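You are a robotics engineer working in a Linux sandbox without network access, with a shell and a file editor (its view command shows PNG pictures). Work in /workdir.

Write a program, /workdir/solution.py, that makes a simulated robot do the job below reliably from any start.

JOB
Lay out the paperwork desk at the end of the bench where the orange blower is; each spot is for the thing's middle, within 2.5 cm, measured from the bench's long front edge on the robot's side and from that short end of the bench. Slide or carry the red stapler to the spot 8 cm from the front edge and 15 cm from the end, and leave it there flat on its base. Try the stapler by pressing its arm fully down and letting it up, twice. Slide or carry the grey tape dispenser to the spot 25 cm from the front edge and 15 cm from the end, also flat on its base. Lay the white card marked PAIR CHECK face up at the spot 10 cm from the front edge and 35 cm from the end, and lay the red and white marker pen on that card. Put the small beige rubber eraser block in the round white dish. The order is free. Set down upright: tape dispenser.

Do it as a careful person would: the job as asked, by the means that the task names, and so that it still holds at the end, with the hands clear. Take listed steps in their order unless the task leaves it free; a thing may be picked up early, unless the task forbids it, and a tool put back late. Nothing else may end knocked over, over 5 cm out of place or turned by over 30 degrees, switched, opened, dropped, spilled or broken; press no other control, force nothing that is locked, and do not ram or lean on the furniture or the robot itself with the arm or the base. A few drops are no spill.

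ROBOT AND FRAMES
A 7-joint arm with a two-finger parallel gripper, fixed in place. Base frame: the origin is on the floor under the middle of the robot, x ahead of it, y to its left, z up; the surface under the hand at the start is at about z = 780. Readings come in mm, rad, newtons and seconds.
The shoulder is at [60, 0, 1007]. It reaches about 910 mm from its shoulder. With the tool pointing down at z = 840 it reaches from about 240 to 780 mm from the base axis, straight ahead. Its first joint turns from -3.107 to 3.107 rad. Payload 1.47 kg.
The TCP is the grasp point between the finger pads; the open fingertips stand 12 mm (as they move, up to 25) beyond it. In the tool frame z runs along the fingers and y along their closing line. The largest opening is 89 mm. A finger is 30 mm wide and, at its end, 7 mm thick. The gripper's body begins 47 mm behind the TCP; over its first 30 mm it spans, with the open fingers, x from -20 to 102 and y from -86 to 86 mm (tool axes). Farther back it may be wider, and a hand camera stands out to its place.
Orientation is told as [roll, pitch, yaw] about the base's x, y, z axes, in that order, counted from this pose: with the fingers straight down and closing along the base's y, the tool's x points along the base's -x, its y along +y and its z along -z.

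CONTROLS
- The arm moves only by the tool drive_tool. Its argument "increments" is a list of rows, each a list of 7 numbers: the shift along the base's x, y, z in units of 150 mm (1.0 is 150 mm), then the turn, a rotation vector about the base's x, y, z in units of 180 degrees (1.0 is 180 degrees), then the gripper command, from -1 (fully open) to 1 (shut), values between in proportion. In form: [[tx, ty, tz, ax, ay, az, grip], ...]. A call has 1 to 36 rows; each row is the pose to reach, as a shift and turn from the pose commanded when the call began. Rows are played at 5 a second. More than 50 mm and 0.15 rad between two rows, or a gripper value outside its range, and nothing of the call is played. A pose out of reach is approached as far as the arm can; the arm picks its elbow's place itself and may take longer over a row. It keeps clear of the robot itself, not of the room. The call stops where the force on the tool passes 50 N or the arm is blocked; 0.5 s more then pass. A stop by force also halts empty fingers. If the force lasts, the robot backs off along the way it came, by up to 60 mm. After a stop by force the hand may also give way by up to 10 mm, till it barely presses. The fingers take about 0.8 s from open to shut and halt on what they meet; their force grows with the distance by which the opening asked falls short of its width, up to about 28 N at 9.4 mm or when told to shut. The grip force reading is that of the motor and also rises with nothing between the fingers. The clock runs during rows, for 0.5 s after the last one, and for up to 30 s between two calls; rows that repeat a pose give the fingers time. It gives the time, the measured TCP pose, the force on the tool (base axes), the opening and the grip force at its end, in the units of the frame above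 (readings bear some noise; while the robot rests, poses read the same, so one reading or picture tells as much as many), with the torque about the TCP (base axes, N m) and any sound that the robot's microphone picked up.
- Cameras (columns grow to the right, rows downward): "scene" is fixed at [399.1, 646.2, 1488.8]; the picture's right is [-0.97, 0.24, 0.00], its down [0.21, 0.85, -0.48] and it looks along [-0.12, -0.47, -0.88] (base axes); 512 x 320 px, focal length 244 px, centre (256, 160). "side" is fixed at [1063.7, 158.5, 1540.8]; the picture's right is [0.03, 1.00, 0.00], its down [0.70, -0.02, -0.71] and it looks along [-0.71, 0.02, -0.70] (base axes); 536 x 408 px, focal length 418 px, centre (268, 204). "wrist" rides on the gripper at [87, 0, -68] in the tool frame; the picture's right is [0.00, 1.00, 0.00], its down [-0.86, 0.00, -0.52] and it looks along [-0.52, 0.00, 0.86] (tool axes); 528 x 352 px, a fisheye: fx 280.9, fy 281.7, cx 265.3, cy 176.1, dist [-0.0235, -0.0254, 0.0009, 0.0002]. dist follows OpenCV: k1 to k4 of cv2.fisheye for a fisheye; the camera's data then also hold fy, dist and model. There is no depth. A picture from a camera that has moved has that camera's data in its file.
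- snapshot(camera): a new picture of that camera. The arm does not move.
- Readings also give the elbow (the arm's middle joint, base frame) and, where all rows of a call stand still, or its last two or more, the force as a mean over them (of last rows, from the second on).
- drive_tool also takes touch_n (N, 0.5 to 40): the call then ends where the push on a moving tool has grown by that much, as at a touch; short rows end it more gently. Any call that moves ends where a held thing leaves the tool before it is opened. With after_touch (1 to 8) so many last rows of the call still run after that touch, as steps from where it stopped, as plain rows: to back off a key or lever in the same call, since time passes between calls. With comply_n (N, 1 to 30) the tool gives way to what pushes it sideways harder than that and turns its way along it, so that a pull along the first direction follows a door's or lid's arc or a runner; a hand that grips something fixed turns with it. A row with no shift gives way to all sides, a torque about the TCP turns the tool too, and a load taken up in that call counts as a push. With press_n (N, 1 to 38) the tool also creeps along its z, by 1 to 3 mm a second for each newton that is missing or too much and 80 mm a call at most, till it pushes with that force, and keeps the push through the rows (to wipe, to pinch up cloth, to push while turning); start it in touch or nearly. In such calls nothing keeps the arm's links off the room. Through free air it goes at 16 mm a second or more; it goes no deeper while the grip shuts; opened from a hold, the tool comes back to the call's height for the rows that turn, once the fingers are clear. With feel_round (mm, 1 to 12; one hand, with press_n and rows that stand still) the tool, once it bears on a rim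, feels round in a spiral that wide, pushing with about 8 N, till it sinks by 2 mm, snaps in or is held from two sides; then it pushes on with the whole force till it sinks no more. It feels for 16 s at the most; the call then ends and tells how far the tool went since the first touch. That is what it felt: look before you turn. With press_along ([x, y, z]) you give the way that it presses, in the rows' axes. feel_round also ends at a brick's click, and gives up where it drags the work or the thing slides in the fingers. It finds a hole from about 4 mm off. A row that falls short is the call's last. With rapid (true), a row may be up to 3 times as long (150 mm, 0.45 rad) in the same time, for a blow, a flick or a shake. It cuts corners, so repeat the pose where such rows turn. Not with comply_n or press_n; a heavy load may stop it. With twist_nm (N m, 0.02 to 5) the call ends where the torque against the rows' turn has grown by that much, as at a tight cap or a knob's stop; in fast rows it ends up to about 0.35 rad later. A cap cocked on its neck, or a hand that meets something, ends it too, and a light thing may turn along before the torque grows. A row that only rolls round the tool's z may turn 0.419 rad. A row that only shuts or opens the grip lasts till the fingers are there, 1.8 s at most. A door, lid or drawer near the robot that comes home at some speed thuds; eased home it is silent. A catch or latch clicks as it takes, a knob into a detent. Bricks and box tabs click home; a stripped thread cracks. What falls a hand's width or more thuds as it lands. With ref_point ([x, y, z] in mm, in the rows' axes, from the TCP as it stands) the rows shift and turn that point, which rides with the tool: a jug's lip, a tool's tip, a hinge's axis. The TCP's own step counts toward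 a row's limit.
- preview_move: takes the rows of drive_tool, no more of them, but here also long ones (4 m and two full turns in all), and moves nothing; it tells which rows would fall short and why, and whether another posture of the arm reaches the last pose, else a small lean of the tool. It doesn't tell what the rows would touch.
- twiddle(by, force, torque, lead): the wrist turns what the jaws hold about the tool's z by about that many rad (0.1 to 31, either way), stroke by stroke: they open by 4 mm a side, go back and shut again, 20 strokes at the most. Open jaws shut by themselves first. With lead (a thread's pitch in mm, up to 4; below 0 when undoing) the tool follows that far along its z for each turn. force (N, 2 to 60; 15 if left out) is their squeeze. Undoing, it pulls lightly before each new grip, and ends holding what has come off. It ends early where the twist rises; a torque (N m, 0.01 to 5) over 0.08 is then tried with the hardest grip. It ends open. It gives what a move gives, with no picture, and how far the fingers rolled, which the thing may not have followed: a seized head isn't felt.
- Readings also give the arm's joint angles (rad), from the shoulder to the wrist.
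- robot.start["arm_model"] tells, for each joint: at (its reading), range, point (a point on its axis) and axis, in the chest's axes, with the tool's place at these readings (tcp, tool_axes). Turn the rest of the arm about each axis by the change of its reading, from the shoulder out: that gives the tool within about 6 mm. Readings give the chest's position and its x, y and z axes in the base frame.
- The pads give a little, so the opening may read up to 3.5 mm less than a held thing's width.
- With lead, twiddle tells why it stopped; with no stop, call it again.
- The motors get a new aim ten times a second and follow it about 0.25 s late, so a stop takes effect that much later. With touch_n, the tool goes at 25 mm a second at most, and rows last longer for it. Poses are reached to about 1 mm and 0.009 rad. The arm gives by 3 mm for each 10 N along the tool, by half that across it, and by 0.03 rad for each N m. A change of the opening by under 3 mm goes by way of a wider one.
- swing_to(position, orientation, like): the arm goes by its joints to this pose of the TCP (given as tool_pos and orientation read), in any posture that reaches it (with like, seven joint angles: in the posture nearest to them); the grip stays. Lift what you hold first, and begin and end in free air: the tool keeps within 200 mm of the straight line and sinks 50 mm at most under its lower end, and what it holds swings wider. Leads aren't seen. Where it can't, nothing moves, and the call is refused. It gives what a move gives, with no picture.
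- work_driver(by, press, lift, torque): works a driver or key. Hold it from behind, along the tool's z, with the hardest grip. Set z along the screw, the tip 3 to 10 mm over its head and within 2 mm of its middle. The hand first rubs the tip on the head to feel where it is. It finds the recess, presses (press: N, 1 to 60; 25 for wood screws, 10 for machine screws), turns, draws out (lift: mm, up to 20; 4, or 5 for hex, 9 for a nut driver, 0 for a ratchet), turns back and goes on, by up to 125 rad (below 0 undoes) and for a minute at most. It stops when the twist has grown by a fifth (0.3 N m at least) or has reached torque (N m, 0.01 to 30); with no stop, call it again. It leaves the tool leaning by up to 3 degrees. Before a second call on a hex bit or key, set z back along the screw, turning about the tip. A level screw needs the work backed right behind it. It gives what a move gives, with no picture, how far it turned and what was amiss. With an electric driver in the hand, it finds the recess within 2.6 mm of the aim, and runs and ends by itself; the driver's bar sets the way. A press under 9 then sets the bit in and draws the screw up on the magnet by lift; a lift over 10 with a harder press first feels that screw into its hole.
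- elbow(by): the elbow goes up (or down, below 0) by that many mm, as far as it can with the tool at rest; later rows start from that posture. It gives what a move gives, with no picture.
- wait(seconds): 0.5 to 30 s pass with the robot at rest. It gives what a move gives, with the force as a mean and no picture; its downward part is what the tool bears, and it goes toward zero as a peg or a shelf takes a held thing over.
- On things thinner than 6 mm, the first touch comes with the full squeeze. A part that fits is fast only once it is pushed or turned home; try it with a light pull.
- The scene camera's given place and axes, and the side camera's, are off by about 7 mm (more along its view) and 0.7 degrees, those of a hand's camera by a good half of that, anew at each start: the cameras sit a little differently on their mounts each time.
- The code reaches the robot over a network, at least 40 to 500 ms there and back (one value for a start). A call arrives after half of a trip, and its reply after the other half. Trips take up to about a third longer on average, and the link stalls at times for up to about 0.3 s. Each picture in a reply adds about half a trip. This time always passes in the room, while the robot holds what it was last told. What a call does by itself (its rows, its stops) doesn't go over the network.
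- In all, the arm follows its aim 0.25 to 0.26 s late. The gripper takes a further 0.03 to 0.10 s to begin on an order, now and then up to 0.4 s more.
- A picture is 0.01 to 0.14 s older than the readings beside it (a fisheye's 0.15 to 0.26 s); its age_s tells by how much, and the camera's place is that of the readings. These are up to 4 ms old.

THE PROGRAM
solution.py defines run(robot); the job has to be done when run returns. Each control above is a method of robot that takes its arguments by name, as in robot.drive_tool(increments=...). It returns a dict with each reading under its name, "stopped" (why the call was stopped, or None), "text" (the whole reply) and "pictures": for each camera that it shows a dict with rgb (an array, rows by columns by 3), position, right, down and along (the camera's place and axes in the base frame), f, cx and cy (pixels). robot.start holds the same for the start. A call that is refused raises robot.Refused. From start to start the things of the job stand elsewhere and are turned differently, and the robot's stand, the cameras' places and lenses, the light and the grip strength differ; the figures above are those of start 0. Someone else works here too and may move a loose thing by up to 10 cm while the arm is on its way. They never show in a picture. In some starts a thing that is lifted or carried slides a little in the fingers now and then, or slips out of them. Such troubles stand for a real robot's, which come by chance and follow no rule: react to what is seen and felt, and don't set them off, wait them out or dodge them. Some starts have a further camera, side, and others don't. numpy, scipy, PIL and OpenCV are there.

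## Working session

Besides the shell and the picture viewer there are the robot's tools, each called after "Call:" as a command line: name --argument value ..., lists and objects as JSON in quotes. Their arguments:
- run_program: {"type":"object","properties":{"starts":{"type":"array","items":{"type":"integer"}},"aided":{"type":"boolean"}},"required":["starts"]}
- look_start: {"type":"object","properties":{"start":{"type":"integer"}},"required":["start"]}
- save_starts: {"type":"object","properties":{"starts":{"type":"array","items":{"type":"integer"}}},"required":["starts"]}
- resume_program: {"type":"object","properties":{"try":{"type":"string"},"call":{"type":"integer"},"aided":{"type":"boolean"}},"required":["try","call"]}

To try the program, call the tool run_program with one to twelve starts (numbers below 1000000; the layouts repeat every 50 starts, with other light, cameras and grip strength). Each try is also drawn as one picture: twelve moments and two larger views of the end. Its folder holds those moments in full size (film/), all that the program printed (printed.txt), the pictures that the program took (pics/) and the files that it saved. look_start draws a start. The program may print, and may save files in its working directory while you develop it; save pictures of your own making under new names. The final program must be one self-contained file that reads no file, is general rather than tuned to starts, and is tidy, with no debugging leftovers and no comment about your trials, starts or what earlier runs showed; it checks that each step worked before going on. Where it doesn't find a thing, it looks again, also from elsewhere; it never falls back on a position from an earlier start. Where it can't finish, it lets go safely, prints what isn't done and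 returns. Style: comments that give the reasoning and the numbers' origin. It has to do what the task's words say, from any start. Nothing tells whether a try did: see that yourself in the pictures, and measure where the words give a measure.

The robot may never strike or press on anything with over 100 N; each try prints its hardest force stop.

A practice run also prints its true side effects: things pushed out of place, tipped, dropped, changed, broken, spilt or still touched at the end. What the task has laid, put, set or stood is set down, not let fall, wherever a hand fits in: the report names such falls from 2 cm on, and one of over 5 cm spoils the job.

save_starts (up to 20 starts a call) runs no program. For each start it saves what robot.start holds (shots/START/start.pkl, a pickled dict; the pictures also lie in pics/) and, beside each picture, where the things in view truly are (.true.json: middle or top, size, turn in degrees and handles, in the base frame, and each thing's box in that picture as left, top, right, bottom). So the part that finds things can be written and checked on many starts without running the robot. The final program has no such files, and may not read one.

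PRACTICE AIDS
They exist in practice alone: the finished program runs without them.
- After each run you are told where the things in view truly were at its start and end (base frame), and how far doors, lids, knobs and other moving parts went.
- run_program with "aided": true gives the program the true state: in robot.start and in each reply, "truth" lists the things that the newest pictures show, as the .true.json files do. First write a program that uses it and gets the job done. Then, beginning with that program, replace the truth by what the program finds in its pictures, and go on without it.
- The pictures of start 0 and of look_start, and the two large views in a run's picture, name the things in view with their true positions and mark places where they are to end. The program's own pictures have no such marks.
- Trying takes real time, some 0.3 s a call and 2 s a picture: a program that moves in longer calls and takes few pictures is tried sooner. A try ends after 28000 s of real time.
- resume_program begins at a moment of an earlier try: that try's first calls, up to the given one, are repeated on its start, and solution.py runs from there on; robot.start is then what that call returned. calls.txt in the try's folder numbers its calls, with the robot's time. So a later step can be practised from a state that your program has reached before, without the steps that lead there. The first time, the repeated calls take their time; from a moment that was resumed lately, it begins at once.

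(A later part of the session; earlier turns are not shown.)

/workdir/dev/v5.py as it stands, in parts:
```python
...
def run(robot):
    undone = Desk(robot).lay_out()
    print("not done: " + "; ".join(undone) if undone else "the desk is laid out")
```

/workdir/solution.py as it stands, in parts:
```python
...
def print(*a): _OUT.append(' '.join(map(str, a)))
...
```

Call:
run_program --starts '[500,501,502,504,509,510,511,513,514,515]' --aided true

```text
start 500: the program ran to its end; ended at 394 s after 173 calls; force stops 0; side effects: none; picture: runs/036_start500/film.png
truly, at the start (base frame, mm): stapler middle [645.0, -48.0, 796.0], turned -45.0 degrees; bench end top [325.0, 340.0, 780.0], turned -45.0 degrees; stapler arm middle [646.0, -49.0, 821.0], turned to -0.0 degrees (shut 0.0, open 9.0); tape dispenser middle [682.0, 26.0, 816.0], turned -45.0 degrees; check card middle [523.0, 156.0, 781.0], turned -45.0 degrees; marker pen middle [473.0, 291.0, 789.0], turned 115.0 degrees; crepe eraser middle [343.0, 439.0, 788.0], turned 1.0 degrees; dip dish top [287.0, 549.0, 788.0], turned -40.0 degrees; short end of the ankle strap middle [629.0, 235.0, 866.0]; short end of the ankle strap middle [693.0, 173.0, 866.0]; parcel scale tare button middle [554.0, 314.0, 799.0], slid to -0.0 (shut 0.0, open 2.0); ankle strap middle [678.0, 238.0, 843.0]; ankle strap middle [740.0, 170.0, 841.0]; silver left shoe ankle chain middle [698.0, 248.0, 827.0], turned to 0.0 degrees (shut -70.0, open 70.0)
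truly, at the end (base frame, mm): stapler middle [199.0, 341.0, 796.0], turned -45.0 degrees; bench end top [325.0, 340.0, 780.0], turned -45.0 degrees; stapler arm middle [200.0, 340.0, 821.0], turned to -0.0 degrees (shut 0.0, open 9.0); tape dispenser middle [314.0, 455.0, 816.0], turned -15.0 degrees; check card middle [356.0, 215.0, 781.0], turned -46.0 degrees; marker pen middle [356.0, 218.0, 791.0], turned 133.0 degrees; crepe eraser middle [287.0, 548.0, 796.0], turned -15.0 degrees; dip dish top [287.0, 549.0, 788.0], turned -40.0 degrees; dipping dish middle [287.0, 549.0, 803.0], turned -40.0 degrees; heat dial middle [426.0, 617.0, 840.0], turned to -45.0 degrees (shut -45.0, open 45.0); blower switch middle [480.0, 566.0, 836.0], turned to -12.0 degrees (shut -12.0, open 12.0); blower head middle [514.0, 656.0, 945.0], turned to -0.0 degrees (shut -30.0, open 25.0); hot-air blower middle [491.0, 633.0, 872.0], turned -45.0 degrees; parcel scale middle [576.0, 414.0, 789.0], turned -45.0 degrees; parcel scale tare button middle [554.0, 314.0, 799.0], slid to -0.0 (shut 0.0, open 2.0)
truly, parts that move: stapler arm turns from 0 (shut) to 9 (open) degrees: -0 at the start, -0 to 9 on the way, -0 at the end; parcel scale tare button slides from 0 (shut) to 2 (open) mm: -0 at the start, -0 to -0 on the way, -0 at the end; silver left shoe ankle chain turns from -70 (shut) to 70 (open) degrees: 0 at the start, 0 to 0 on the way, 0 at the end; heat dial turns from -45 (shut) to 45 (open) degrees: -45 at the start, -45 to -45 on the way, -45 at the end; blower switch turns from -12 (shut) to 12 (open) degrees: -12 at the start, -12 to -12 on the way, -12 at the end; blower head turns from -30 (shut) to 25 (open) degrees: -0 at the start, -0 to -0 on the way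, -0 at the end; silver right shoe ankle chain turns from -70 (shut) to 70 (open) degrees: 0 at the start, 0 to 0 on the way, 0 at the end
erase tape stapl stapl card card card pen <the desk is laid out> | STOPs 0
off: [2, 7, 4] pen 3 eraser 1 dish 0
cpu 24 pictures 39

start 501: the program ran to its end; ended at 527 s after 226 calls; force stops 0; side effects: none; picture: runs/036_start501/film.png
truly, at the start (base frame, mm): stapler middle [613.0, 152.0, 796.0], turned -45.0 degrees; bench end top [325.0, 340.0, 780.0], turned -45.0 degrees; stapler arm middle [614.0, 151.0, 821.0], turned to -0.0 degrees (shut 0.0, open 9.0); tape dispenser middle [657.0, 19.0, 816.0], turned -45.0 degrees; check card middle [523.0, 156.0, 781.0], turned -45.0 degrees; marker pen middle [459.0, 291.0, 789.0], turned 122.0 degrees; crepe eraser middle [386.0, 439.0, 788.0], turned 1.0 degrees; dip dish top [291.0, 513.0, 788.0], turned 88.0 degrees; dipping dish middle [291.0, 513.0, 803.0], turned 88.0 degrees; parcel scale tare button middle [554.0, 314.0, 799.0], slid to -0.0 (shut 0.0, open 2.0); short end of the ankle strap middle [629.0, 235.0, 866.0]; blower switch middle [480.0, 566.0, 836.0], turned to -12.0 degrees (shut -12.0, open 12.0); parcel scale middle [576.0, 414.0, 789.0], turned -45.0 degrees; heat dial middle [426.0, 617.0, 840.0], turned to -45.0 degrees (shut -45.0, open 45.0); blower head middle [514.0, 656.0, 945.0], turned to -0.0 degrees (shut -30.0, open 25.0)
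truly, at the end (base frame, mm): stapler middle [198.0, 341.0, 796.0], turned -45.0 degrees; bench end top [325.0, 340.0, 780.0], turned -45.0 degrees; stapler arm middle [199.0, 340.0, 821.0], turned to -0.0 degrees (shut 0.0, open 9.0); tape dispenser middle [318.0, 454.0, 816.0], turned -15.0 degrees; check card middle [355.0, 216.0, 781.0], turned -45.0 degrees; marker pen middle [356.0, 215.0, 791.0], turned 135.0 degrees; crepe eraser middle [292.0, 549.0, 796.0], turned 0.0 degrees; dip dish top [291.0, 548.0, 788.0], turned 88.0 degrees; dipping dish middle [291.0, 548.0, 803.0], turned 88.0 degrees; heat dial middle [426.0, 617.0, 840.0], turned to -45.0 degrees (shut -45.0, open 45.0); blower switch middle [480.0, 566.0, 836.0], turned to -12.0 degrees (shut -12.0, open 12.0); blower head middle [514.0, 656.0, 945.0], turned to -0.0 degrees (shut -30.0, open 25.0); hot-air blower middle [491.0, 633.0, 872.0], turned -45.0 degrees; parcel scale middle [576.0, 414.0, 789.0], turned -45.0 degrees; parcel scale tare button middle [554.0, 314.0, 799.0], slid to -0.0 (shut 0.0, open 2.0)
truly, parts that move: stapler arm turns from 0 (shut) to 9 (open) degrees: -0 at the start, -0 to 9 on the way, -0 at the end; parcel scale tare button slides from 0 (shut) to 2 (open) mm: -0 at the start, -0 to -0 on the way, -0 at the end; blower switch turns from -12 (shut) to 12 (open) degrees: -12 at the start, -12 to -12 on the way, -12 at the end; heat dial turns from -45 (shut) to 45 (open) degrees: -45 at the start, -45 to -45 on the way, -45 at the end; blower head turns from -30 (shut) to 25 (open) degrees: -0 at the start, -0 to -0 on the way, -0 at the end; silver left shoe ankle chain turns from -70 (shut) to 70 (open) degrees: 0 at the start, 0 to 0 on the way, 0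 at the end; silver right shoe ankle chain turns from -70 (shut) to 70 (open) degrees: 0 at the start, 0 to 0 on the way, 0 at the end; top drawer slides from 0 (shut) to 315 (open) mm: 0 at the start, 0 to 0 on the way, 0 at the end
erase erase tape stapl stapl stapl card card card pen <the desk is laid out> | STOPs 0
off: [1, 6, 4] pen 1 eraser 1 dish 35
cpu 31 pictures 50

start 502: the program ran to its end; ended at 433 s after 177 calls; force stops 0; side effects: none; picture: runs/036_start502/film.png
truly, at the start (base frame, mm): stapler middle [598.0, -20.0, 796.0], turned -45.0 degrees; bench end top [325.0, 340.0, 780.0], turned -45.0 degrees; stapler arm middle [599.0, -21.0, 821.0], turned to -0.0 degrees (shut 0.0, open 9.0); tape dispenser middle [696.0, 5.0, 816.0], turned -45.0 degrees; check card middle [523.0, 156.0, 781.0], turned -45.0 degrees; marker pen middle [499.0, 272.0, 789.0], turned -51.0 degrees; crepe eraser middle [305.0, 410.0, 788.0], turned -42.0 degrees; dip dish top [262.0, 554.0, 788.0], turned -89.0 degrees; dipping dish middle [262.0, 554.0, 803.0], turned -89.0 degrees
truly, at the end (base frame, mm): stapler middle [200.0, 340.0, 796.0], turned -45.0 degrees; bench end top [325.0, 340.0, 780.0], turned -45.0 degrees; stapler arm middle [201.0, 339.0, 821.0], turned to -0.0 degrees (shut 0.0, open 9.0); tape dispenser middle [318.0, 460.0, 816.0], turned -5.0 degrees; check card middle [365.0, 206.0, 781.0], turned -46.0 degrees; marker pen middle [365.0, 204.0, 791.0], turned -46.0 degrees; crepe eraser middle [262.0, 557.0, 796.0], turned -45.0 degrees; dip dish top [263.0, 554.0, 788.0], turned -89.0 degrees; dipping dish middle [263.0, 554.0, 803.0], turned -89.0 degrees; heat dial middle [426.0, 617.0, 840.0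], turned to -45.0 degrees (shut -45.0, open 45.0); blower switch middle [480.0, 566.0, 836.0], turned to -12.0 degrees (shut -12.0, open 12.0); blower head middle [514.0, 656.0, 945.0], turned to -0.0 degrees (shut -30.0, open 25.0); hot-air blower middle [491.0, 633.0, 872.0], turned -45.0 degrees; parcel scale middle [576.0, 414.0, 789.0], turned -45.0 degrees; parcel scale tare button middle [554.0, 314.0, 799.0], slid to -0.0 (shut 0.0, open 2.0)
truly, parts that move: stapler arm turns from 0 (shut) to 9 (open) degrees: -0 at the start, -0 to 9 on the way, -0 at the end; heat dial turns from -45 (shut) to 45 (open) degrees: -45 at the start, -45 to -45 on the way, -45 at the end; blower switch turns from -12 (shut) to 12 (open) degrees: -12 at the start, -12 to -12 on the way, -12 at the end; blower head turns from -30 (shut) to 25 (open) degrees: -0 at the start, -0 to -0 on the way, -0 at the end; parcel scale tare button slides from 0 (shut) to 2 (open) mm: -0 at the start, -0 to -0 on the way, -0 at the end; silver left shoe ankle chain turns from -70 (shut) to 70 (open) degrees: 0 at the start, 0 to 0 on the way, 0 at the end; silver right shoe ankle chain turns from -70 (shut) to 70 (open) degrees: 0 at the start, 0 to 0 on the way, 0 at the end; top drawer slides from 0 (shut) to 315 (open) mm: 0 at the start, 0 to 0 on the way, 0 at the end
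erase tape <the tape dispenser has slipped> tape stapl stapl card card pen <the desk is laid out> | STOPs 0
off: [2, 0, 14] pen 2 eraser 3 dish 1
cpu 24 pictures 39

start 504: the program ran to its end; ended at 531 s after 220 calls; force stops 0; side effects: none; picture: runs/036_start504/film.png
truly, at the start (base frame, mm): stapler middle [543.0, -89.0, 796.0], turned -45.0 degrees; bench end top [325.0, 340.0, 780.0], turned -45.0 degrees; stapler arm middle [544.0, -90.0, 821.0], turned to -0.0 degrees (shut 0.0, open 9.0); tape dispenser middle [636.0, -12.0, 816.0], turned -45.0 degrees; check card middle [523.0, 156.0, 781.0], turned -45.0 degrees; marker pen middle [421.0, 329.0, 789.0], turned 103.0 degrees; crepe eraser middle [256.0, 537.0, 788.0], turned -151.0 degrees; dip dish top [374.0, 506.0, 788.0], turned -178.0 degrees; short end of the ankle strap middle [629.0, 235.0, 866.0]; short end of the ankle strap middle [693.0, 173.0, 866.0]; parcel scale tare button middle [554.0, 314.0, 799.0], slid to -0.0 (shut 0.0, open 2.0); ankle strap middle [678.0, 238.0, 843.0]
truly, at the end (base frame, mm): stapler middle [198.0, 341.0, 796.0], turned -45.0 degrees; bench end top [325.0, 340.0, 780.0], turned -45.0 degrees; stapler arm middle [199.0, 340.0, 821.0], turned to -0.0 degrees (shut 0.0, open 9.0); tape dispenser middle [315.0, 456.0, 816.0], turned -45.0 degrees; check card middle [352.0, 216.0, 781.0], turned -46.0 degrees; marker pen middle [353.0, 217.0, 791.0], turned 134.0 degrees; crepe eraser middle [387.0, 521.0, 796.0], turned 165.0 degrees; dip dish top [387.0, 520.0, 788.0], turned -179.0 degrees; dipping dish middle [387.0, 520.0, 803.0], turned -179.0 degrees; heat dial middle [426.0, 617.0, 840.0], turned to -45.0 degrees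 (shut -45.0, open 45.0); blower switch middle [480.0, 566.0, 836.0], turned to -12.0 degrees (shut -12.0, open 12.0); blower head middle [514.0, 656.0, 945.0], turned to -0.0 degrees (shut -30.0, open 25.0); hot-air blower middle [491.0, 633.0, 872.0], turned -45.0 degrees; parcel scale middle [576.0, 414.0, 789.0], turned -45.0 degrees; parcel scale tare button middle [554.0, 314.0, 799.0], slid to -0.0 (shut 0.0, open 2.0); short end of the ankle strap middle [629.0, 235.0, 866.0]
truly, parts that move: stapler arm turns from 0 (shut) to 9 (open) degrees: -0 at the start, -0 to 9 on the way, -0 at the end; parcel scale tare button slides from 0 (shut) to 2 (open) mm: -0 at the start, -0 to -0 on the way, -0 at the end; heat dial turns from -45 (shut) to 45 (open) degrees: -45 at the start, -45 to -45 on the way, -45 at the end; blower switch turns from -12 (shut) to 12 (open) degrees: -12 at the start, -12 to -12 on the way, -12 at the end; blower head turns from -30 (shut) to 25 (open) degrees: -0 at the start, -0 to -0 on the way, -0 at the end; silver left shoe ankle chain turns from -70 (shut) to 70 (open) degrees: 0 at the start, 0 to 0 on the way, 0 at the end; silver right shoe ankle chain turns from -70 (shut) to 70 (open) degrees: 0 at the start, 0 to 0 on the way, 0 at the end; top drawer slides from 0 (shut) to 315 (open) mm: 0 at the start, 0 to 0 on the way, 0 at the end
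erase NF[9]dish tape stapl <the stapler has slipped> stapl stapl card card card pen <the desk is laid out> | STOPs 0
off: [1, 5, 4] pen 1 eraser 1 dish 19
cpu 29 pictures 48

start 509: the program ran to its end; ended at 387 s after 173 calls; force stops 0; side effects: none; picture: runs/036_start509/film.png
truly, at the start (base frame, mm): stapler middle [532.0, -100.0, 796.0], turned -45.0 degrees; bench end top [290.0, 304.0, 780.0], turned -45.0 degrees; stapler arm middle [533.0, -101.0, 821.0], turned to -0.0 degrees (shut 0.0, open 9.0); tape dispenser middle [567.0, -17.0, 816.0], turned -45.0 degrees; check card middle [452.0, 131.0, 781.0], turned -45.0 degrees; marker pen middle [432.0, 240.0, 789.0], turned 126.0 degrees; crepe eraser middle [301.0, 279.0, 788.0], turned -131.0 degrees; dip dish top [235.0, 478.0, 788.0], turned 56.0 degrees; dipping dish middle [235.0, 478.0, 803.0], turned 56.0 degrees; blower switch middle [445.0, 530.0, 836.0], turned to -12.0 degrees (shut -12.0, open 12.0); heat dial middle [391.0, 582.0, 840.0], turned to -45.0 degrees (shut -45.0, open 45.0); parcel scale tare button middle [519.0, 279.0, 799.0], slid to -0.0 (shut 0.0, open 2.0); blower head middle [479.0, 621.0, 945.0], turned to -0.0 degrees (shut -30.0, open 25.0); parcel scale middle [541.0, 379.0, 789.0], turned -45.0 degrees; short end of the ankle strap middle [594.0, 199.0, 866.0]
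truly, at the end (base frame, mm): stapler middle [162.0, 305.0, 796.0], turned -45.0 degrees; bench end top [290.0, 304.0, 780.0], turned -45.0 degrees; stapler arm middle [163.0, 304.0, 821.0], turned to -0.0 degrees (shut 0.0, open 9.0); tape dispenser middle [282.0, 425.0, 816.0], turned 5.0 degrees; check card middle [320.0, 179.0, 781.0], turned -43.0 degrees; marker pen middle [323.0, 178.0, 791.0], turned 136.0 degrees; crepe eraser middle [219.0, 505.0, 796.0], turned -135.0 degrees; dip dish top [219.0, 504.0, 788.0], turned 56.0 degrees; dipping dish middle [219.0, 504.0, 803.0], turned 56.0 degrees; heat dial middle [391.0, 582.0, 840.0], turned to -45.0 degrees (shut -45.0, open 45.0); blower switch middle [445.0, 530.0, 836.0], turned to -12.0 degrees (shut -12.0, open 12.0); blower head middle [479.0, 621.0, 945.0], turned to -0.0 degrees (shut -30.0, open 25.0); hot-air blower middle [456.0, 598.0, 872.0], turned -45.0 degrees; parcel scale middle [541.0, 379.0, 789.0], turned -45.0 degrees; parcel scale tare button middle [519.0, 279.0, 799.0], slid to -0.0 (shut 0.0, open 2.0)
truly, parts that move: stapler arm turns from 0 (shut) to 9 (open) degrees: -0 at the start, -0 to 9 on the way, -0 at the end; blower switch turns from -12 (shut) to 12 (open) degrees: -12 at the start, -12 to -12 on the way, -12 at the end; heat dial turns from -45 (shut) to 45 (open) degrees: -45 at the start, -45 to -45 on the way, -45 at the end; parcel scale tare button slides from 0 (shut) to 2 (open) mm: -0 at the start, -0 to -0 on the way, -0 at the end; blower head turns from -30 (shut) to 25 (open) degrees: -0 at the start, -0 to -0 on the way, -0 at the end; silver left shoe ankle chain turns from -70 (shut) to 70 (open) degrees: 0 at the start, 0 to 0 on the way, 0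 at the end; silver right shoe ankle chain turns from -70 (shut) to 70 (open) degrees: 0 at the start, 0 to 0 on the way, 0 at the end
erase tape stapl stapl card card pen <the desk is laid out> | STOPs 0
off: [1, 1, 3] pen 3 eraser 1 dish 31
cpu 23 pictures 39

start 510: the program ran to its end; ended at 467 s after 190 calls; force stops 0; side effects: none; picture: runs/036_start510/film.png
truly, at the start (base frame, mm): stapler middle [614.0, -61.0, 796.0], turned -45.0 degrees; bench end top [360.0, 375.0, 780.0], turned -45.0 degrees; stapler arm middle [615.0, -62.0, 821.0], turned to -0.0 degrees (shut 0.0, open 9.0); tape dispenser middle [707.0, 89.0, 816.0], turned -45.0 degrees; check card middle [553.0, 177.0, 781.0], turned -45.0 degrees; marker pen middle [481.0, 340.0, 789.0], turned -45.0 degrees; crepe eraser middle [365.0, 458.0, 788.0], turned 43.0 degrees; dip dish top [396.0, 571.0, 788.0], turned 132.0 degrees; short end of the ankle strap middle [664.0, 270.0, 866.0]; short end of the ankle strap middle [728.0, 209.0, 866.0]
truly, at the end (base frame, mm): stapler middle [234.0, 376.0, 796.0], turned -45.0 degrees; bench end top [360.0, 375.0, 780.0], turned -45.0 degrees; stapler arm middle [235.0, 375.0, 821.0], turned to -0.0 degrees (shut 0.0, open 9.0); tape dispenser middle [345.0, 486.0, 816.0], turned -45.0 degrees; check card middle [390.0, 250.0, 781.0], turned -48.0 degrees; marker pen middle [391.0, 246.0, 791.0], turned -47.0 degrees; crepe eraser middle [394.0, 573.0, 796.0], turned -165.0 degrees; dip dish top [396.0, 572.0, 788.0], turned 132.0 degrees; dipping dish middle [396.0, 572.0, 803.0], turned 132.0 degrees; heat dial middle [461.0, 653.0, 840.0], turned to -45.0 degrees (shut -45.0, open 45.0); blower switch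 middle [516.0, 601.0, 836.0], turned to -12.0 degrees (shut -12.0, open 12.0); blower head middle [550.0, 691.0, 945.0], turned to -0.0 degrees (shut -30.0, open 25.0); hot-air blower middle [527.0, 668.0, 872.0], turned -45.0 degrees; blower fan middle [587.0, 729.0, 945.0], turned to 0.0 degrees (shut 0.0, open 360.0); parcel scale middle [611.0, 449.0, 789.0], turned -45.0 degrees; parcel scale tare button middle [590.0, 350.0, 799.0], slid to -0.0 (shut 0.0, open 2.0)
truly, parts that move: stapler arm turns from 0 (shut) to 9 (open) degrees: -0 at the start, -0 to 9 on the way, -0 at the end; heat dial turns from -45 (shut) to 45 (open) degrees: -45 at the start, -45 to -45 on the way, -45 at the end; parcel scale tare button slides from 0 (shut) to 2 (open) mm: -0 at the start, -0 to -0 on the way, -0 at the end; silver left shoe ankle chain turns from -70 (shut) to 70 (open) degrees: 0 at the start, 0 to 0 on the way, 0 at the end; silver right shoe ankle chain turns from -70 (shut) to 70 (open) degrees: 0 at the start, 0 to 0 on the way, 0 at the end; blower head turns from -30 (shut) to 25 (open) degrees: -0 at the start, -0 to -0 on the way, -0 at the end; blower switch turns from -12 (shut) to 12 (open) degrees: -12 at the start, -12 to -12 on the way, -12 at the end; blower fan turns from 0 (shut) to 360 (open) degrees: 0 at the start, 0 to 0 on the way, 0 at the end
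erase tape stapl <the stapler has slipped> stapl stapl card card card pen <the desk is laid out> | STOPs 0
off: [2, 12, 3] pen 4 eraser 2 dish 1
cpu 28 pictures 42

start 511: the program ran to its end; ended at 490 s after 204 calls; force stops 0; side effects: none; picture: runs/036_start511/film.png
truly, at the start (base frame, mm): stapler middle [600.0, 186.0, 796.0], turned -45.0 degrees; bench end top [325.0, 340.0, 780.0], turned -45.0 degrees; stapler arm middle [601.0, 185.0, 821.0], turned to -0.0 degrees (shut 0.0, open 9.0); tape dispenser middle [657.0, -58.0, 816.0], turned -45.0 degrees; check card middle [523.0, 156.0, 781.0], turned -45.0 degrees; marker pen middle [465.0, 290.0, 789.0], turned 120.0 degrees; crepe eraser middle [358.0, 274.0, 788.0], turned 80.0 degrees; dip dish top [333.0, 419.0, 788.0], turned -27.0 degrees; parcel scale tare button middle [554.0, 314.0, 799.0], slid to -0.0 (shut 0.0, open 2.0); ankle strap middle [678.0, 238.0, 843.0]; left party shoe middle [705.0, 302.0, 834.0], turned -41.0 degrees; silver right shoe ankle chain middle [721.0, 224.0, 827.0], turned to 0.0 degrees (shut -70.0, open 70.0); ankle strap middle [740.0, 170.0, 841.0]; parcel scale middle [576.0, 414.0, 789.0], turned -45.0 degrees; dipping dish middle [333.0, 419.0, 803.0], turned -27.0 degrees; right party shoe middle [775.0, 231.0, 834.0], turned -48.0 degrees
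truly, at the end (base frame, mm): stapler middle [196.0, 341.0, 796.0], turned -46.0 degrees; bench end top [325.0, 340.0, 780.0], turned -45.0 degrees; stapler arm middle [197.0, 340.0, 821.0], turned to -0.0 degrees (shut 0.0, open 9.0); tape dispenser middle [314.0, 475.0, 816.0], turned -15.0 degrees; check card middle [353.0, 214.0, 781.0], turned -47.0 degrees; marker pen middle [354.0, 216.0, 791.0], turned 133.0 degrees; crepe eraser middle [342.0, 385.0, 796.0], turned 73.0 degrees; dip dish top [343.0, 383.0, 788.0], turned -28.0 degrees; dipping dish middle [343.0, 383.0, 803.0], turned -28.0 degrees; parcel scale tare button middle [554.0, 314.0, 799.0], slid to -0.0 (shut 0.0, open 2.0); blower switch middle [480.0, 566.0, 836.0], turned to -12.0 degrees (shut -12.0, open 12.0); heat dial middle [426.0, 617.0, 840.0], turned to -45.0 degrees (shut -45.0, open 45.0); parcel scale middle [576.0, 414.0, 789.0], turned -45.0 degrees; short end of the ankle strap middle [629.0, 235.0, 866.0]; blower head middle [514.0, 656.0, 945.0], turned to -0.0 degrees (shut -30.0, open 25.0); hot-air blower middle [491.0, 633.0, 872.0], turned -45.0 degrees
truly, parts that move: stapler arm turns from 0 (shut) to 9 (open) degrees: -0 at the start, -0 to 9 on the way, -0 at the end; parcel scale tare button slides from 0 (shut) to 2 (open) mm: -0 at the start, -0 to -0 on the way, -0 at the end; silver right shoe ankle chain turns from -70 (shut) to 70 (open) degrees: 0 at the start, 0 to 0 on the way, 0 at the end; heat dial turns from -45 (shut) to 45 (open) degrees: -45 at the start, -45 to -45 on the way, -45 at the end; blower switch turns from -12 (shut) to 12 (open) degrees: -12 at the start, -12 to -12 on the way, -12 at the end; blower head turns from -30 (shut)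 to 25 (open) degrees: -0 at the start, -0 to -0 on the way, -0 at the end; silver left shoe ankle chain turns from -70 (shut) to 70 (open) degrees: 0 at the start, 0 to 0 on the way, 0 at the end; top drawer slides from 0 (shut) to 315 (open) mm: 0 at the start, 0 to 0 on the way, 0 at the end
erase tape stapl stapl card card card pen <the desk is laid out> | STOPs 0
off: [2, 15, 1] pen 2 eraser 2 dish 37
cpu 26 pictures 44

start 513: the program ran to its end; ended at 504 s after 194 calls; force stops 0; side effects: none; picture: runs/036_start513/film.png
truly, at the start (base frame, mm): stapler middle [582.0, 168.0, 796.0], turned -45.0 degrees; bench end top [290.0, 375.0, 780.0], turned -45.0 degrees; stapler arm middle [583.0, 167.0, 821.0], turned to -0.0 degrees (shut 0.0, open 9.0); tape dispenser middle [654.0, 11.0, 816.0], turned -45.0 degrees; check card middle [515.0, 138.0, 781.0], turned -45.0 degrees; marker pen middle [410.0, 339.0, 789.0], turned -45.0 degrees; crepe eraser middle [363.0, 478.0, 788.0], turned 141.0 degrees; dip dish top [283.0, 561.0, 788.0], turned -148.0 degrees; dipping dish middle [283.0, 561.0, 803.0], turned -148.0 degrees; heat dial middle [391.0, 653.0, 840.0], turned to -45.0 degrees (shut -45.0, open 45.0); blower switch middle [445.0, 601.0, 836.0], turned to -12.0 degrees (shut -12.0, open 12.0); blower head middle [479.0, 691.0, 945.0], turned to -0.0 degrees (shut -30.0, open 25.0); hot-air blower middle [456.0, 668.0, 872.0], turned -45.0 degrees; parcel scale tare button middle [519.0, 349.0, 799.0], slid to -0.0 (shut 0.0, open 2.0); parcel scale middle [541.0, 449.0, 789.0], turned -45.0 degrees
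truly, at the end (base frame, mm): stapler middle [164.0, 375.0, 796.0], turned -45.0 degrees; bench end top [290.0, 375.0, 780.0], turned -45.0 degrees; stapler arm middle [165.0, 374.0, 821.0], turned to -0.0 degrees (shut 0.0, open 9.0); tape dispenser middle [282.0, 496.0, 816.0], turned -35.0 degrees; check card middle [317.0, 250.0, 781.0], turned -43.0 degrees; marker pen middle [317.0, 249.0, 791.0], turned -43.0 degrees; crepe eraser middle [284.0, 597.0, 796.0], turned 134.0 degrees; dip dish top [283.0, 596.0, 788.0], turned -148.0 degrees; dipping dish middle [283.0, 596.0, 803.0], turned -148.0 degrees; heat dial middle [391.0, 653.0, 840.0], turned to -45.0 degrees (shut -45.0, open 45.0); blower switch middle [445.0, 601.0, 836.0], turned to -12.0 degrees (shut -12.0, open 12.0); blower head middle [479.0, 691.0, 945.0], turned to -0.0 degrees (shut -30.0, open 25.0); hot-air blower middle [456.0, 668.0, 872.0], turned -45.0 degrees; parcel scale middle [541.0, 449.0, 789.0], turned -45.0 degrees; parcel scale tare button middle [519.0, 349.0, 799.0], slid to -0.0 (shut 0.0, open 2.0); hot-air blower cord middle [651.0, 668.0, 790.0]
truly, parts that move: stapler arm turns from 0 (shut) to 9 (open) degrees: -0 at the start, -0 to 9 on the way, -0 at the end; heat dial turns from -45 (shut) to 45 (open) degrees: -45 at the start, -45 to -45 on the way, -45 at the end; blower switch turns from -12 (shut) to 12 (open) degrees: -12 at the start, -12 to -12 on the way, -12 at the end; blower head turns from -30 (shut) to 25 (open) degrees: -0 at the start, -0 to -0 on the way, -0 at the end; parcel scale tare button slides from 0 (shut) to 2 (open) mm: -0 at the start, -0 to -0 on the way, -0 at the end; silver left shoe ankle chain turns from -70 (shut) to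 70 (open) degrees: 0 at the start, 0 to 0 on the way, 0 at the end; silver right shoe ankle chain turns from -70 (shut) to 70 (open) degrees: 0 at the start, 0 to 0 on the way, 0 at the end; top drawer slides from 0 (shut) to 315 (open) mm: 0 at the start, 0 to 0 on the way, 0 at the end
erase tape stapl stapl stapl card card card pen <the desk is laid out> | STOPs 0
off: [1, 1, 3] pen 1 eraser 1 dish 35
cpu 27 pictures 45

start 514: the program ran to its end; ended at 511 s after 231 calls; force stops 0; side effects: none; picture: runs/036_start514/film.png
truly, at the start (base frame, mm): stapler middle [484.0, 35.0, 796.0], turned -45.0 degrees; bench end top [325.0, 339.0, 780.0], turned -45.0 degrees; stapler arm middle [485.0, 34.0, 821.0], turned to -0.0 degrees (shut 0.0, open 9.0); tape dispenser middle [690.0, 1.0, 816.0], turned -45.0 degrees; check card middle [587.0, 119.0, 781.0], turned -45.0 degrees; marker pen middle [445.0, 304.0, 789.0], turned -45.0 degrees; crepe eraser middle [445.0, 474.0, 788.0], turned -45.0 degrees; dip dish top [310.0, 453.0, 788.0], turned 23.0 degrees; dipping dish middle [310.0, 453.0, 803.0], turned 23.0 degrees; heat dial middle [426.0, 617.0, 840.0], turned to -45.0 degrees (shut -45.0, open 45.0); blower switch middle [480.0, 565.0, 836.0], turned to -12.0 degrees (shut -12.0, open 12.0); blower head middle [514.0, 656.0, 945.0], turned to -0.0 degrees (shut -30.0, open 25.0)
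truly, at the end (base frame, mm): stapler middle [197.0, 341.0, 796.0], turned -45.0 degrees; bench end top [325.0, 339.0, 780.0], turned -45.0 degrees; stapler arm middle [198.0, 340.0, 821.0], turned to -0.0 degrees (shut 0.0, open 9.0); tape dispenser middle [332.0, 472.0, 816.0], turned -45.0 degrees; check card middle [351.0, 216.0, 781.0], turned -46.0 degrees; marker pen middle [351.0, 215.0, 791.0], turned -46.0 degrees; crepe eraser middle [278.0, 422.0, 796.0], turned -48.0 degrees; dip dish top [278.0, 421.0, 788.0], turned 20.0 degrees; dipping dish middle [278.0, 421.0, 803.0], turned 20.0 degrees; heat dial middle [426.0, 617.0, 840.0], turned to -45.0 degrees (shut -45.0, open 45.0); blower switch middle [480.0, 565.0, 836.0], turned to -12.0 degrees (shut -12.0, open 12.0); parcel scale tare button middle [554.0, 314.0, 799.0], slid to -0.0 (shut 0.0, open 2.0); parcel scale middle [576.0, 414.0, 789.0], turned -45.0 degrees; blower head middle [514.0, 656.0, 945.0], turned to -0.0 degrees (shut -30.0, open 25.0); hot-air blower middle [491.0, 633.0, 872.0], turned -45.0 degrees; short end of the ankle strap middle [629.0, 234.0, 866.0]
truly, parts that move: stapler arm turns from 0 (shut) to 9 (open) degrees: -0 at the start, -0 to 9 on the way, -0 at the end; heat dial turns from -45 (shut) to 45 (open) degrees: -45 at the start, -45 to -45 on the way, -45 at the end; blower switch turns from -12 (shut) to 12 (open) degrees: -12 at the start, -12 to -12 on the way, -12 at the end; blower head turns from -30 (shut) to 25 (open) degrees: -0 at the start, -0 to -0 on the way, -0 at the end; parcel scale tare button slides from 0 (shut) to 2 (open) mm: -0 at the start, -0 to -0 on the way, -0 at the end; silver left shoe ankle chain turns from -70 (shut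) to 70 (open) degrees: 0 at the start, 0 to 0 on the way, 0 at the end; silver right shoe ankle chain turns from -70 (shut) to 70 (open) degrees: 0 at the start, 0 to 0 on the way, 0 at the end; second drawer slides from 0 (shut) to 315 (open) mm: 0 at the start, 0 to 0 on the way, 0 at the end
erase erase tape stapl stapl dish dish card card card pen <the desk is laid out> | STOPs 0
off: [2, 19, 5] pen 1 eraser 1 dish 45
cpu 29 pictures 51

start 515: the program ran to its end; ended at 390 s after 180 calls; force stops 0; side effects: none; picture: runs/036_start515/film.png
truly, at the start (base frame, mm): stapler middle [509.0, 3.0, 796.0], turned -45.0 degrees; bench end top [325.0, 340.0, 780.0], turned -45.0 degrees; stapler arm middle [510.0, 2.0, 821.0], turned to -0.0 degrees (shut 0.0, open 9.0); tape dispenser middle [547.0, 77.0, 816.0], turned -45.0 degrees; check card middle [621.0, 126.0, 781.0], turned -45.0 degrees; marker pen middle [469.0, 303.0, 789.0], turned 148.0 degrees; crepe eraser middle [282.0, 511.0, 788.0], turned -53.0 degrees; dip dish top [325.0, 594.0, 788.0], turned -45.0 degrees; dipping dish middle [325.0, 594.0, 803.0], turned -45.0 degrees; heat dial middle [426.0, 617.0, 840.0], turned to -45.0 degrees (shut -45.0, open 45.0); blower head middle [514.0, 656.0, 945.0], turned to -0.0 degrees (shut -30.0, open 25.0); blower switch middle [480.0, 566.0, 836.0], turned to -12.0 degrees (shut -12.0, open 12.0)
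truly, at the end (base frame, mm): stapler middle [198.0, 341.0, 796.0], turned -45.0 degrees; bench end top [325.0, 340.0, 780.0], turned -45.0 degrees; stapler arm middle [199.0, 340.0, 821.0], turned to -0.0 degrees (shut 0.0, open 9.0); tape dispenser middle [317.0, 463.0, 816.0], turned -45.0 degrees; check card middle [353.0, 215.0, 781.0], turned -47.0 degrees; marker pen middle [353.0, 215.0, 791.0], turned 133.0 degrees; crepe eraser middle [326.0, 597.0, 796.0], turned -135.0 degrees; dip dish top [325.0, 595.0, 788.0], turned -45.0 degrees; dipping dish middle [325.0, 595.0, 803.0], turned -45.0 degrees; heat dial middle [426.0, 617.0, 840.0], turned to -45.0 degrees (shut -45.0, open 45.0); blower switch middle [480.0, 566.0, 836.0], turned to -12.0 degrees (shut -12.0, open 12.0); blower head middle [514.0, 656.0, 945.0], turned to -0.0 degrees (shut -30.0, open 25.0); hot-air blower middle [491.0, 633.0, 872.0], turned -45.0 degrees; parcel scale middle [576.0, 414.0, 789.0], turned -45.0 degrees; parcel scale tare button middle [554.0, 314.0, 799.0], slid to -0.0 (shut 0.0, open 2.0); hot-air blower cord middle [686.0, 633.0, 790.0]
truly, parts that move: stapler arm turns from 0 (shut) to 9 (open) degrees: -0 at the start, -0 to 9 on the way, -0 at the end; heat dial turns from -45 (shut) to 45 (open) degrees: -45 at the start, -45 to -45 on the way, -45 at the end; blower head turns from -30 (shut) to 25 (open) degrees: -0 at the start, -0 to -0 on the way, -0 at the end; blower switch turns from -12 (shut) to 12 (open) degrees: -12 at the start, -12 to -12 on the way, -12 at the end; parcel scale tare button slides from 0 (shut) to 2 (open) mm: -0 at the start, -0 to -0 on the way, -0 at the end; silver left shoe ankle chain turns from -70 (shut) to 70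 (open) degrees: 0 at the start, 0 to 0 on the way, 0 at the end; silver right shoe ankle chain turns from -70 (shut) to 70 (open) degrees: 0 at the start, 0 to 0 on the way, 0 at the end
erase NF[9]dish tape stapl stapl card card card card pen <the desk is laid out> | STOPs 0
off: [1, 3, 2] pen 0 eraser 2 dish 1
cpu 27 pictures 42
```

```bash
cd /workdir/dev; cat build.py; awk 'length>100{print FILENAME":"FNR": "$0}' v1.py v2.py v3.py v4.py v5.py; python -m pyflakes --version; python - <<'E'
import re,subprocess
subprocess.run(['python','build.py'])
s=open('../solution.py').read()
names=set(re.findall(r'def (\w+)',s))|set(re.findall(r'^([A-Z_]+) =',s,re.M))|set(re.findall(r'self\.(\w+) =',s))
print([n for n in names if len(re.findall(r'\b'+n+r'\b',s))<2])
for l in ('orange','beige','tape','grey','white','paper','red','bare','grain'): print(l,s.count('"'+l+'"'),end='; ')
E
```

```text
import sys,re
parts=[re.sub(r'^from v\d import \*\n','\n\n',open(f'/workdir/dev/v{k}.py').read()) for k in range(1,6)]
s=''.join(parts)
if '--debug' in sys.argv: s+=open('/workdir/dev/dbg.py').read()
open('/workdir/solution.py','w').write(s); compile(s,'solution.py','exec'); print(len(s.splitlines()),'lines')
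v1.py:171:         warm = (np.abs(chroma - 0.24) < 0.18).all(-1) & lit_up & (self.valid > 0) & (clipped[..., 0] == 0)
v1.py:181:         bench_logs = logs[near | like_bench] if (near | like_bench).any() else np.zeros((1, 3), np.float32)
v1.py:189:             return np.hypot(chroma[..., 0] + red - green - red_green, chroma[..., 1] + green - green_blue)
v1.py:219:         bare = (far["bench"] < np.minimum(0.075, far["grey"] - 0.05)) & (light > -0.55) & (self.valid > 0)
v1.py:224:         self.layers["bare"] = np.float32((islands > 0) & (np.bincount(islands.ravel())[islands] > 2500))
v1.py:282:                 shift = [x + peak(fit[y, x - 1:x + 2]) - reach, y + peak(fit[y - 1:y + 2, x]) - reach]
v2.py:200:         beyond = np.abs((xy - self.xy) @ turn_z(self.yaw)[:2, :2]) - np.array(self.kind.size[:2]) / 2
v2.py:302:     return [Thing(kind, grid.xy[cell], float(best_yaw[cell]) + flip, z) for cell in peaks for flip in flips]
v4.py:139:             path += last.towards(pose, int(max(distance(pose.xyz, last.xyz) / step, turn / 4.9)) + 1)
v4.py:211:                                          abs(x) / 8 + (tips - 5) / 4 + (14 - spare) / 2)], tilts=tilts)],
v4.py:212:     DISPENSER: variants([Grip(x, tips, 58, 58 + spare, abs(x) / 3 + (tips - 12) / 4 + (14 - spare) / 2,
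v4.py:273:         return np.maximum(0, ndimage.grey_dilation(heights, footprint=shape > -1000, structure=shape))
v5.py:112:         picture = Picture(self.snapshot(), self.arm.opening, self.mount).without([held] if held else [])
v5.py:267:             options.append((distance(xy, thing.xy) / 20 + 3 * crowding(tree.query(plan)[0].min() - 8)
v5.py:477:             self.arm.follow([grip.pose(replace(card, xy=xy)).raised(level) for xy, _, _ in route[1:]],
v5.py:521:         return crowding(gaps + 4) + 3 * np.maximum(0, margin - self.bench.margins(places).min(axis=1))
v5.py:534:         for xy, turn in product(around(self.spot(kind), (0, 7, 13, 17, 20), 20), range(-80, 91, 10)):
v5.py:551:             if kind is ERASER and self.eraser_in(self.thing(DISH)) or kind in SPOTS and self.on_spot(kind):
v5.py:596:             return [Thing(PEN, card.xy, card.yaw + turn, card.z + CARD.size[2]) for turn in (0, 180)]
v5.py:605:         self.move(ERASER, lambda: [Thing(ERASER, self.things[DISH].xy, yaw, self.bench.z + DISH_FLOOR + 6)
v5.py:628:             ("put the eraser in the dish", lambda: self.eraser_in(self.thing(DISH)), self.put_eraser, 5),
v5.py:635:              lambda: distance(self.thing(DISH).xy, self.dish_home) < DISH_LEEWAY, self.return_dish, 3),
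1711 lines
['__post_init__']
orange 5; beige 5; tape 7; grey 8; white 3; paper 2; red 6; bare 3; grain 2; 
python3.13: No module named pyflakes
```

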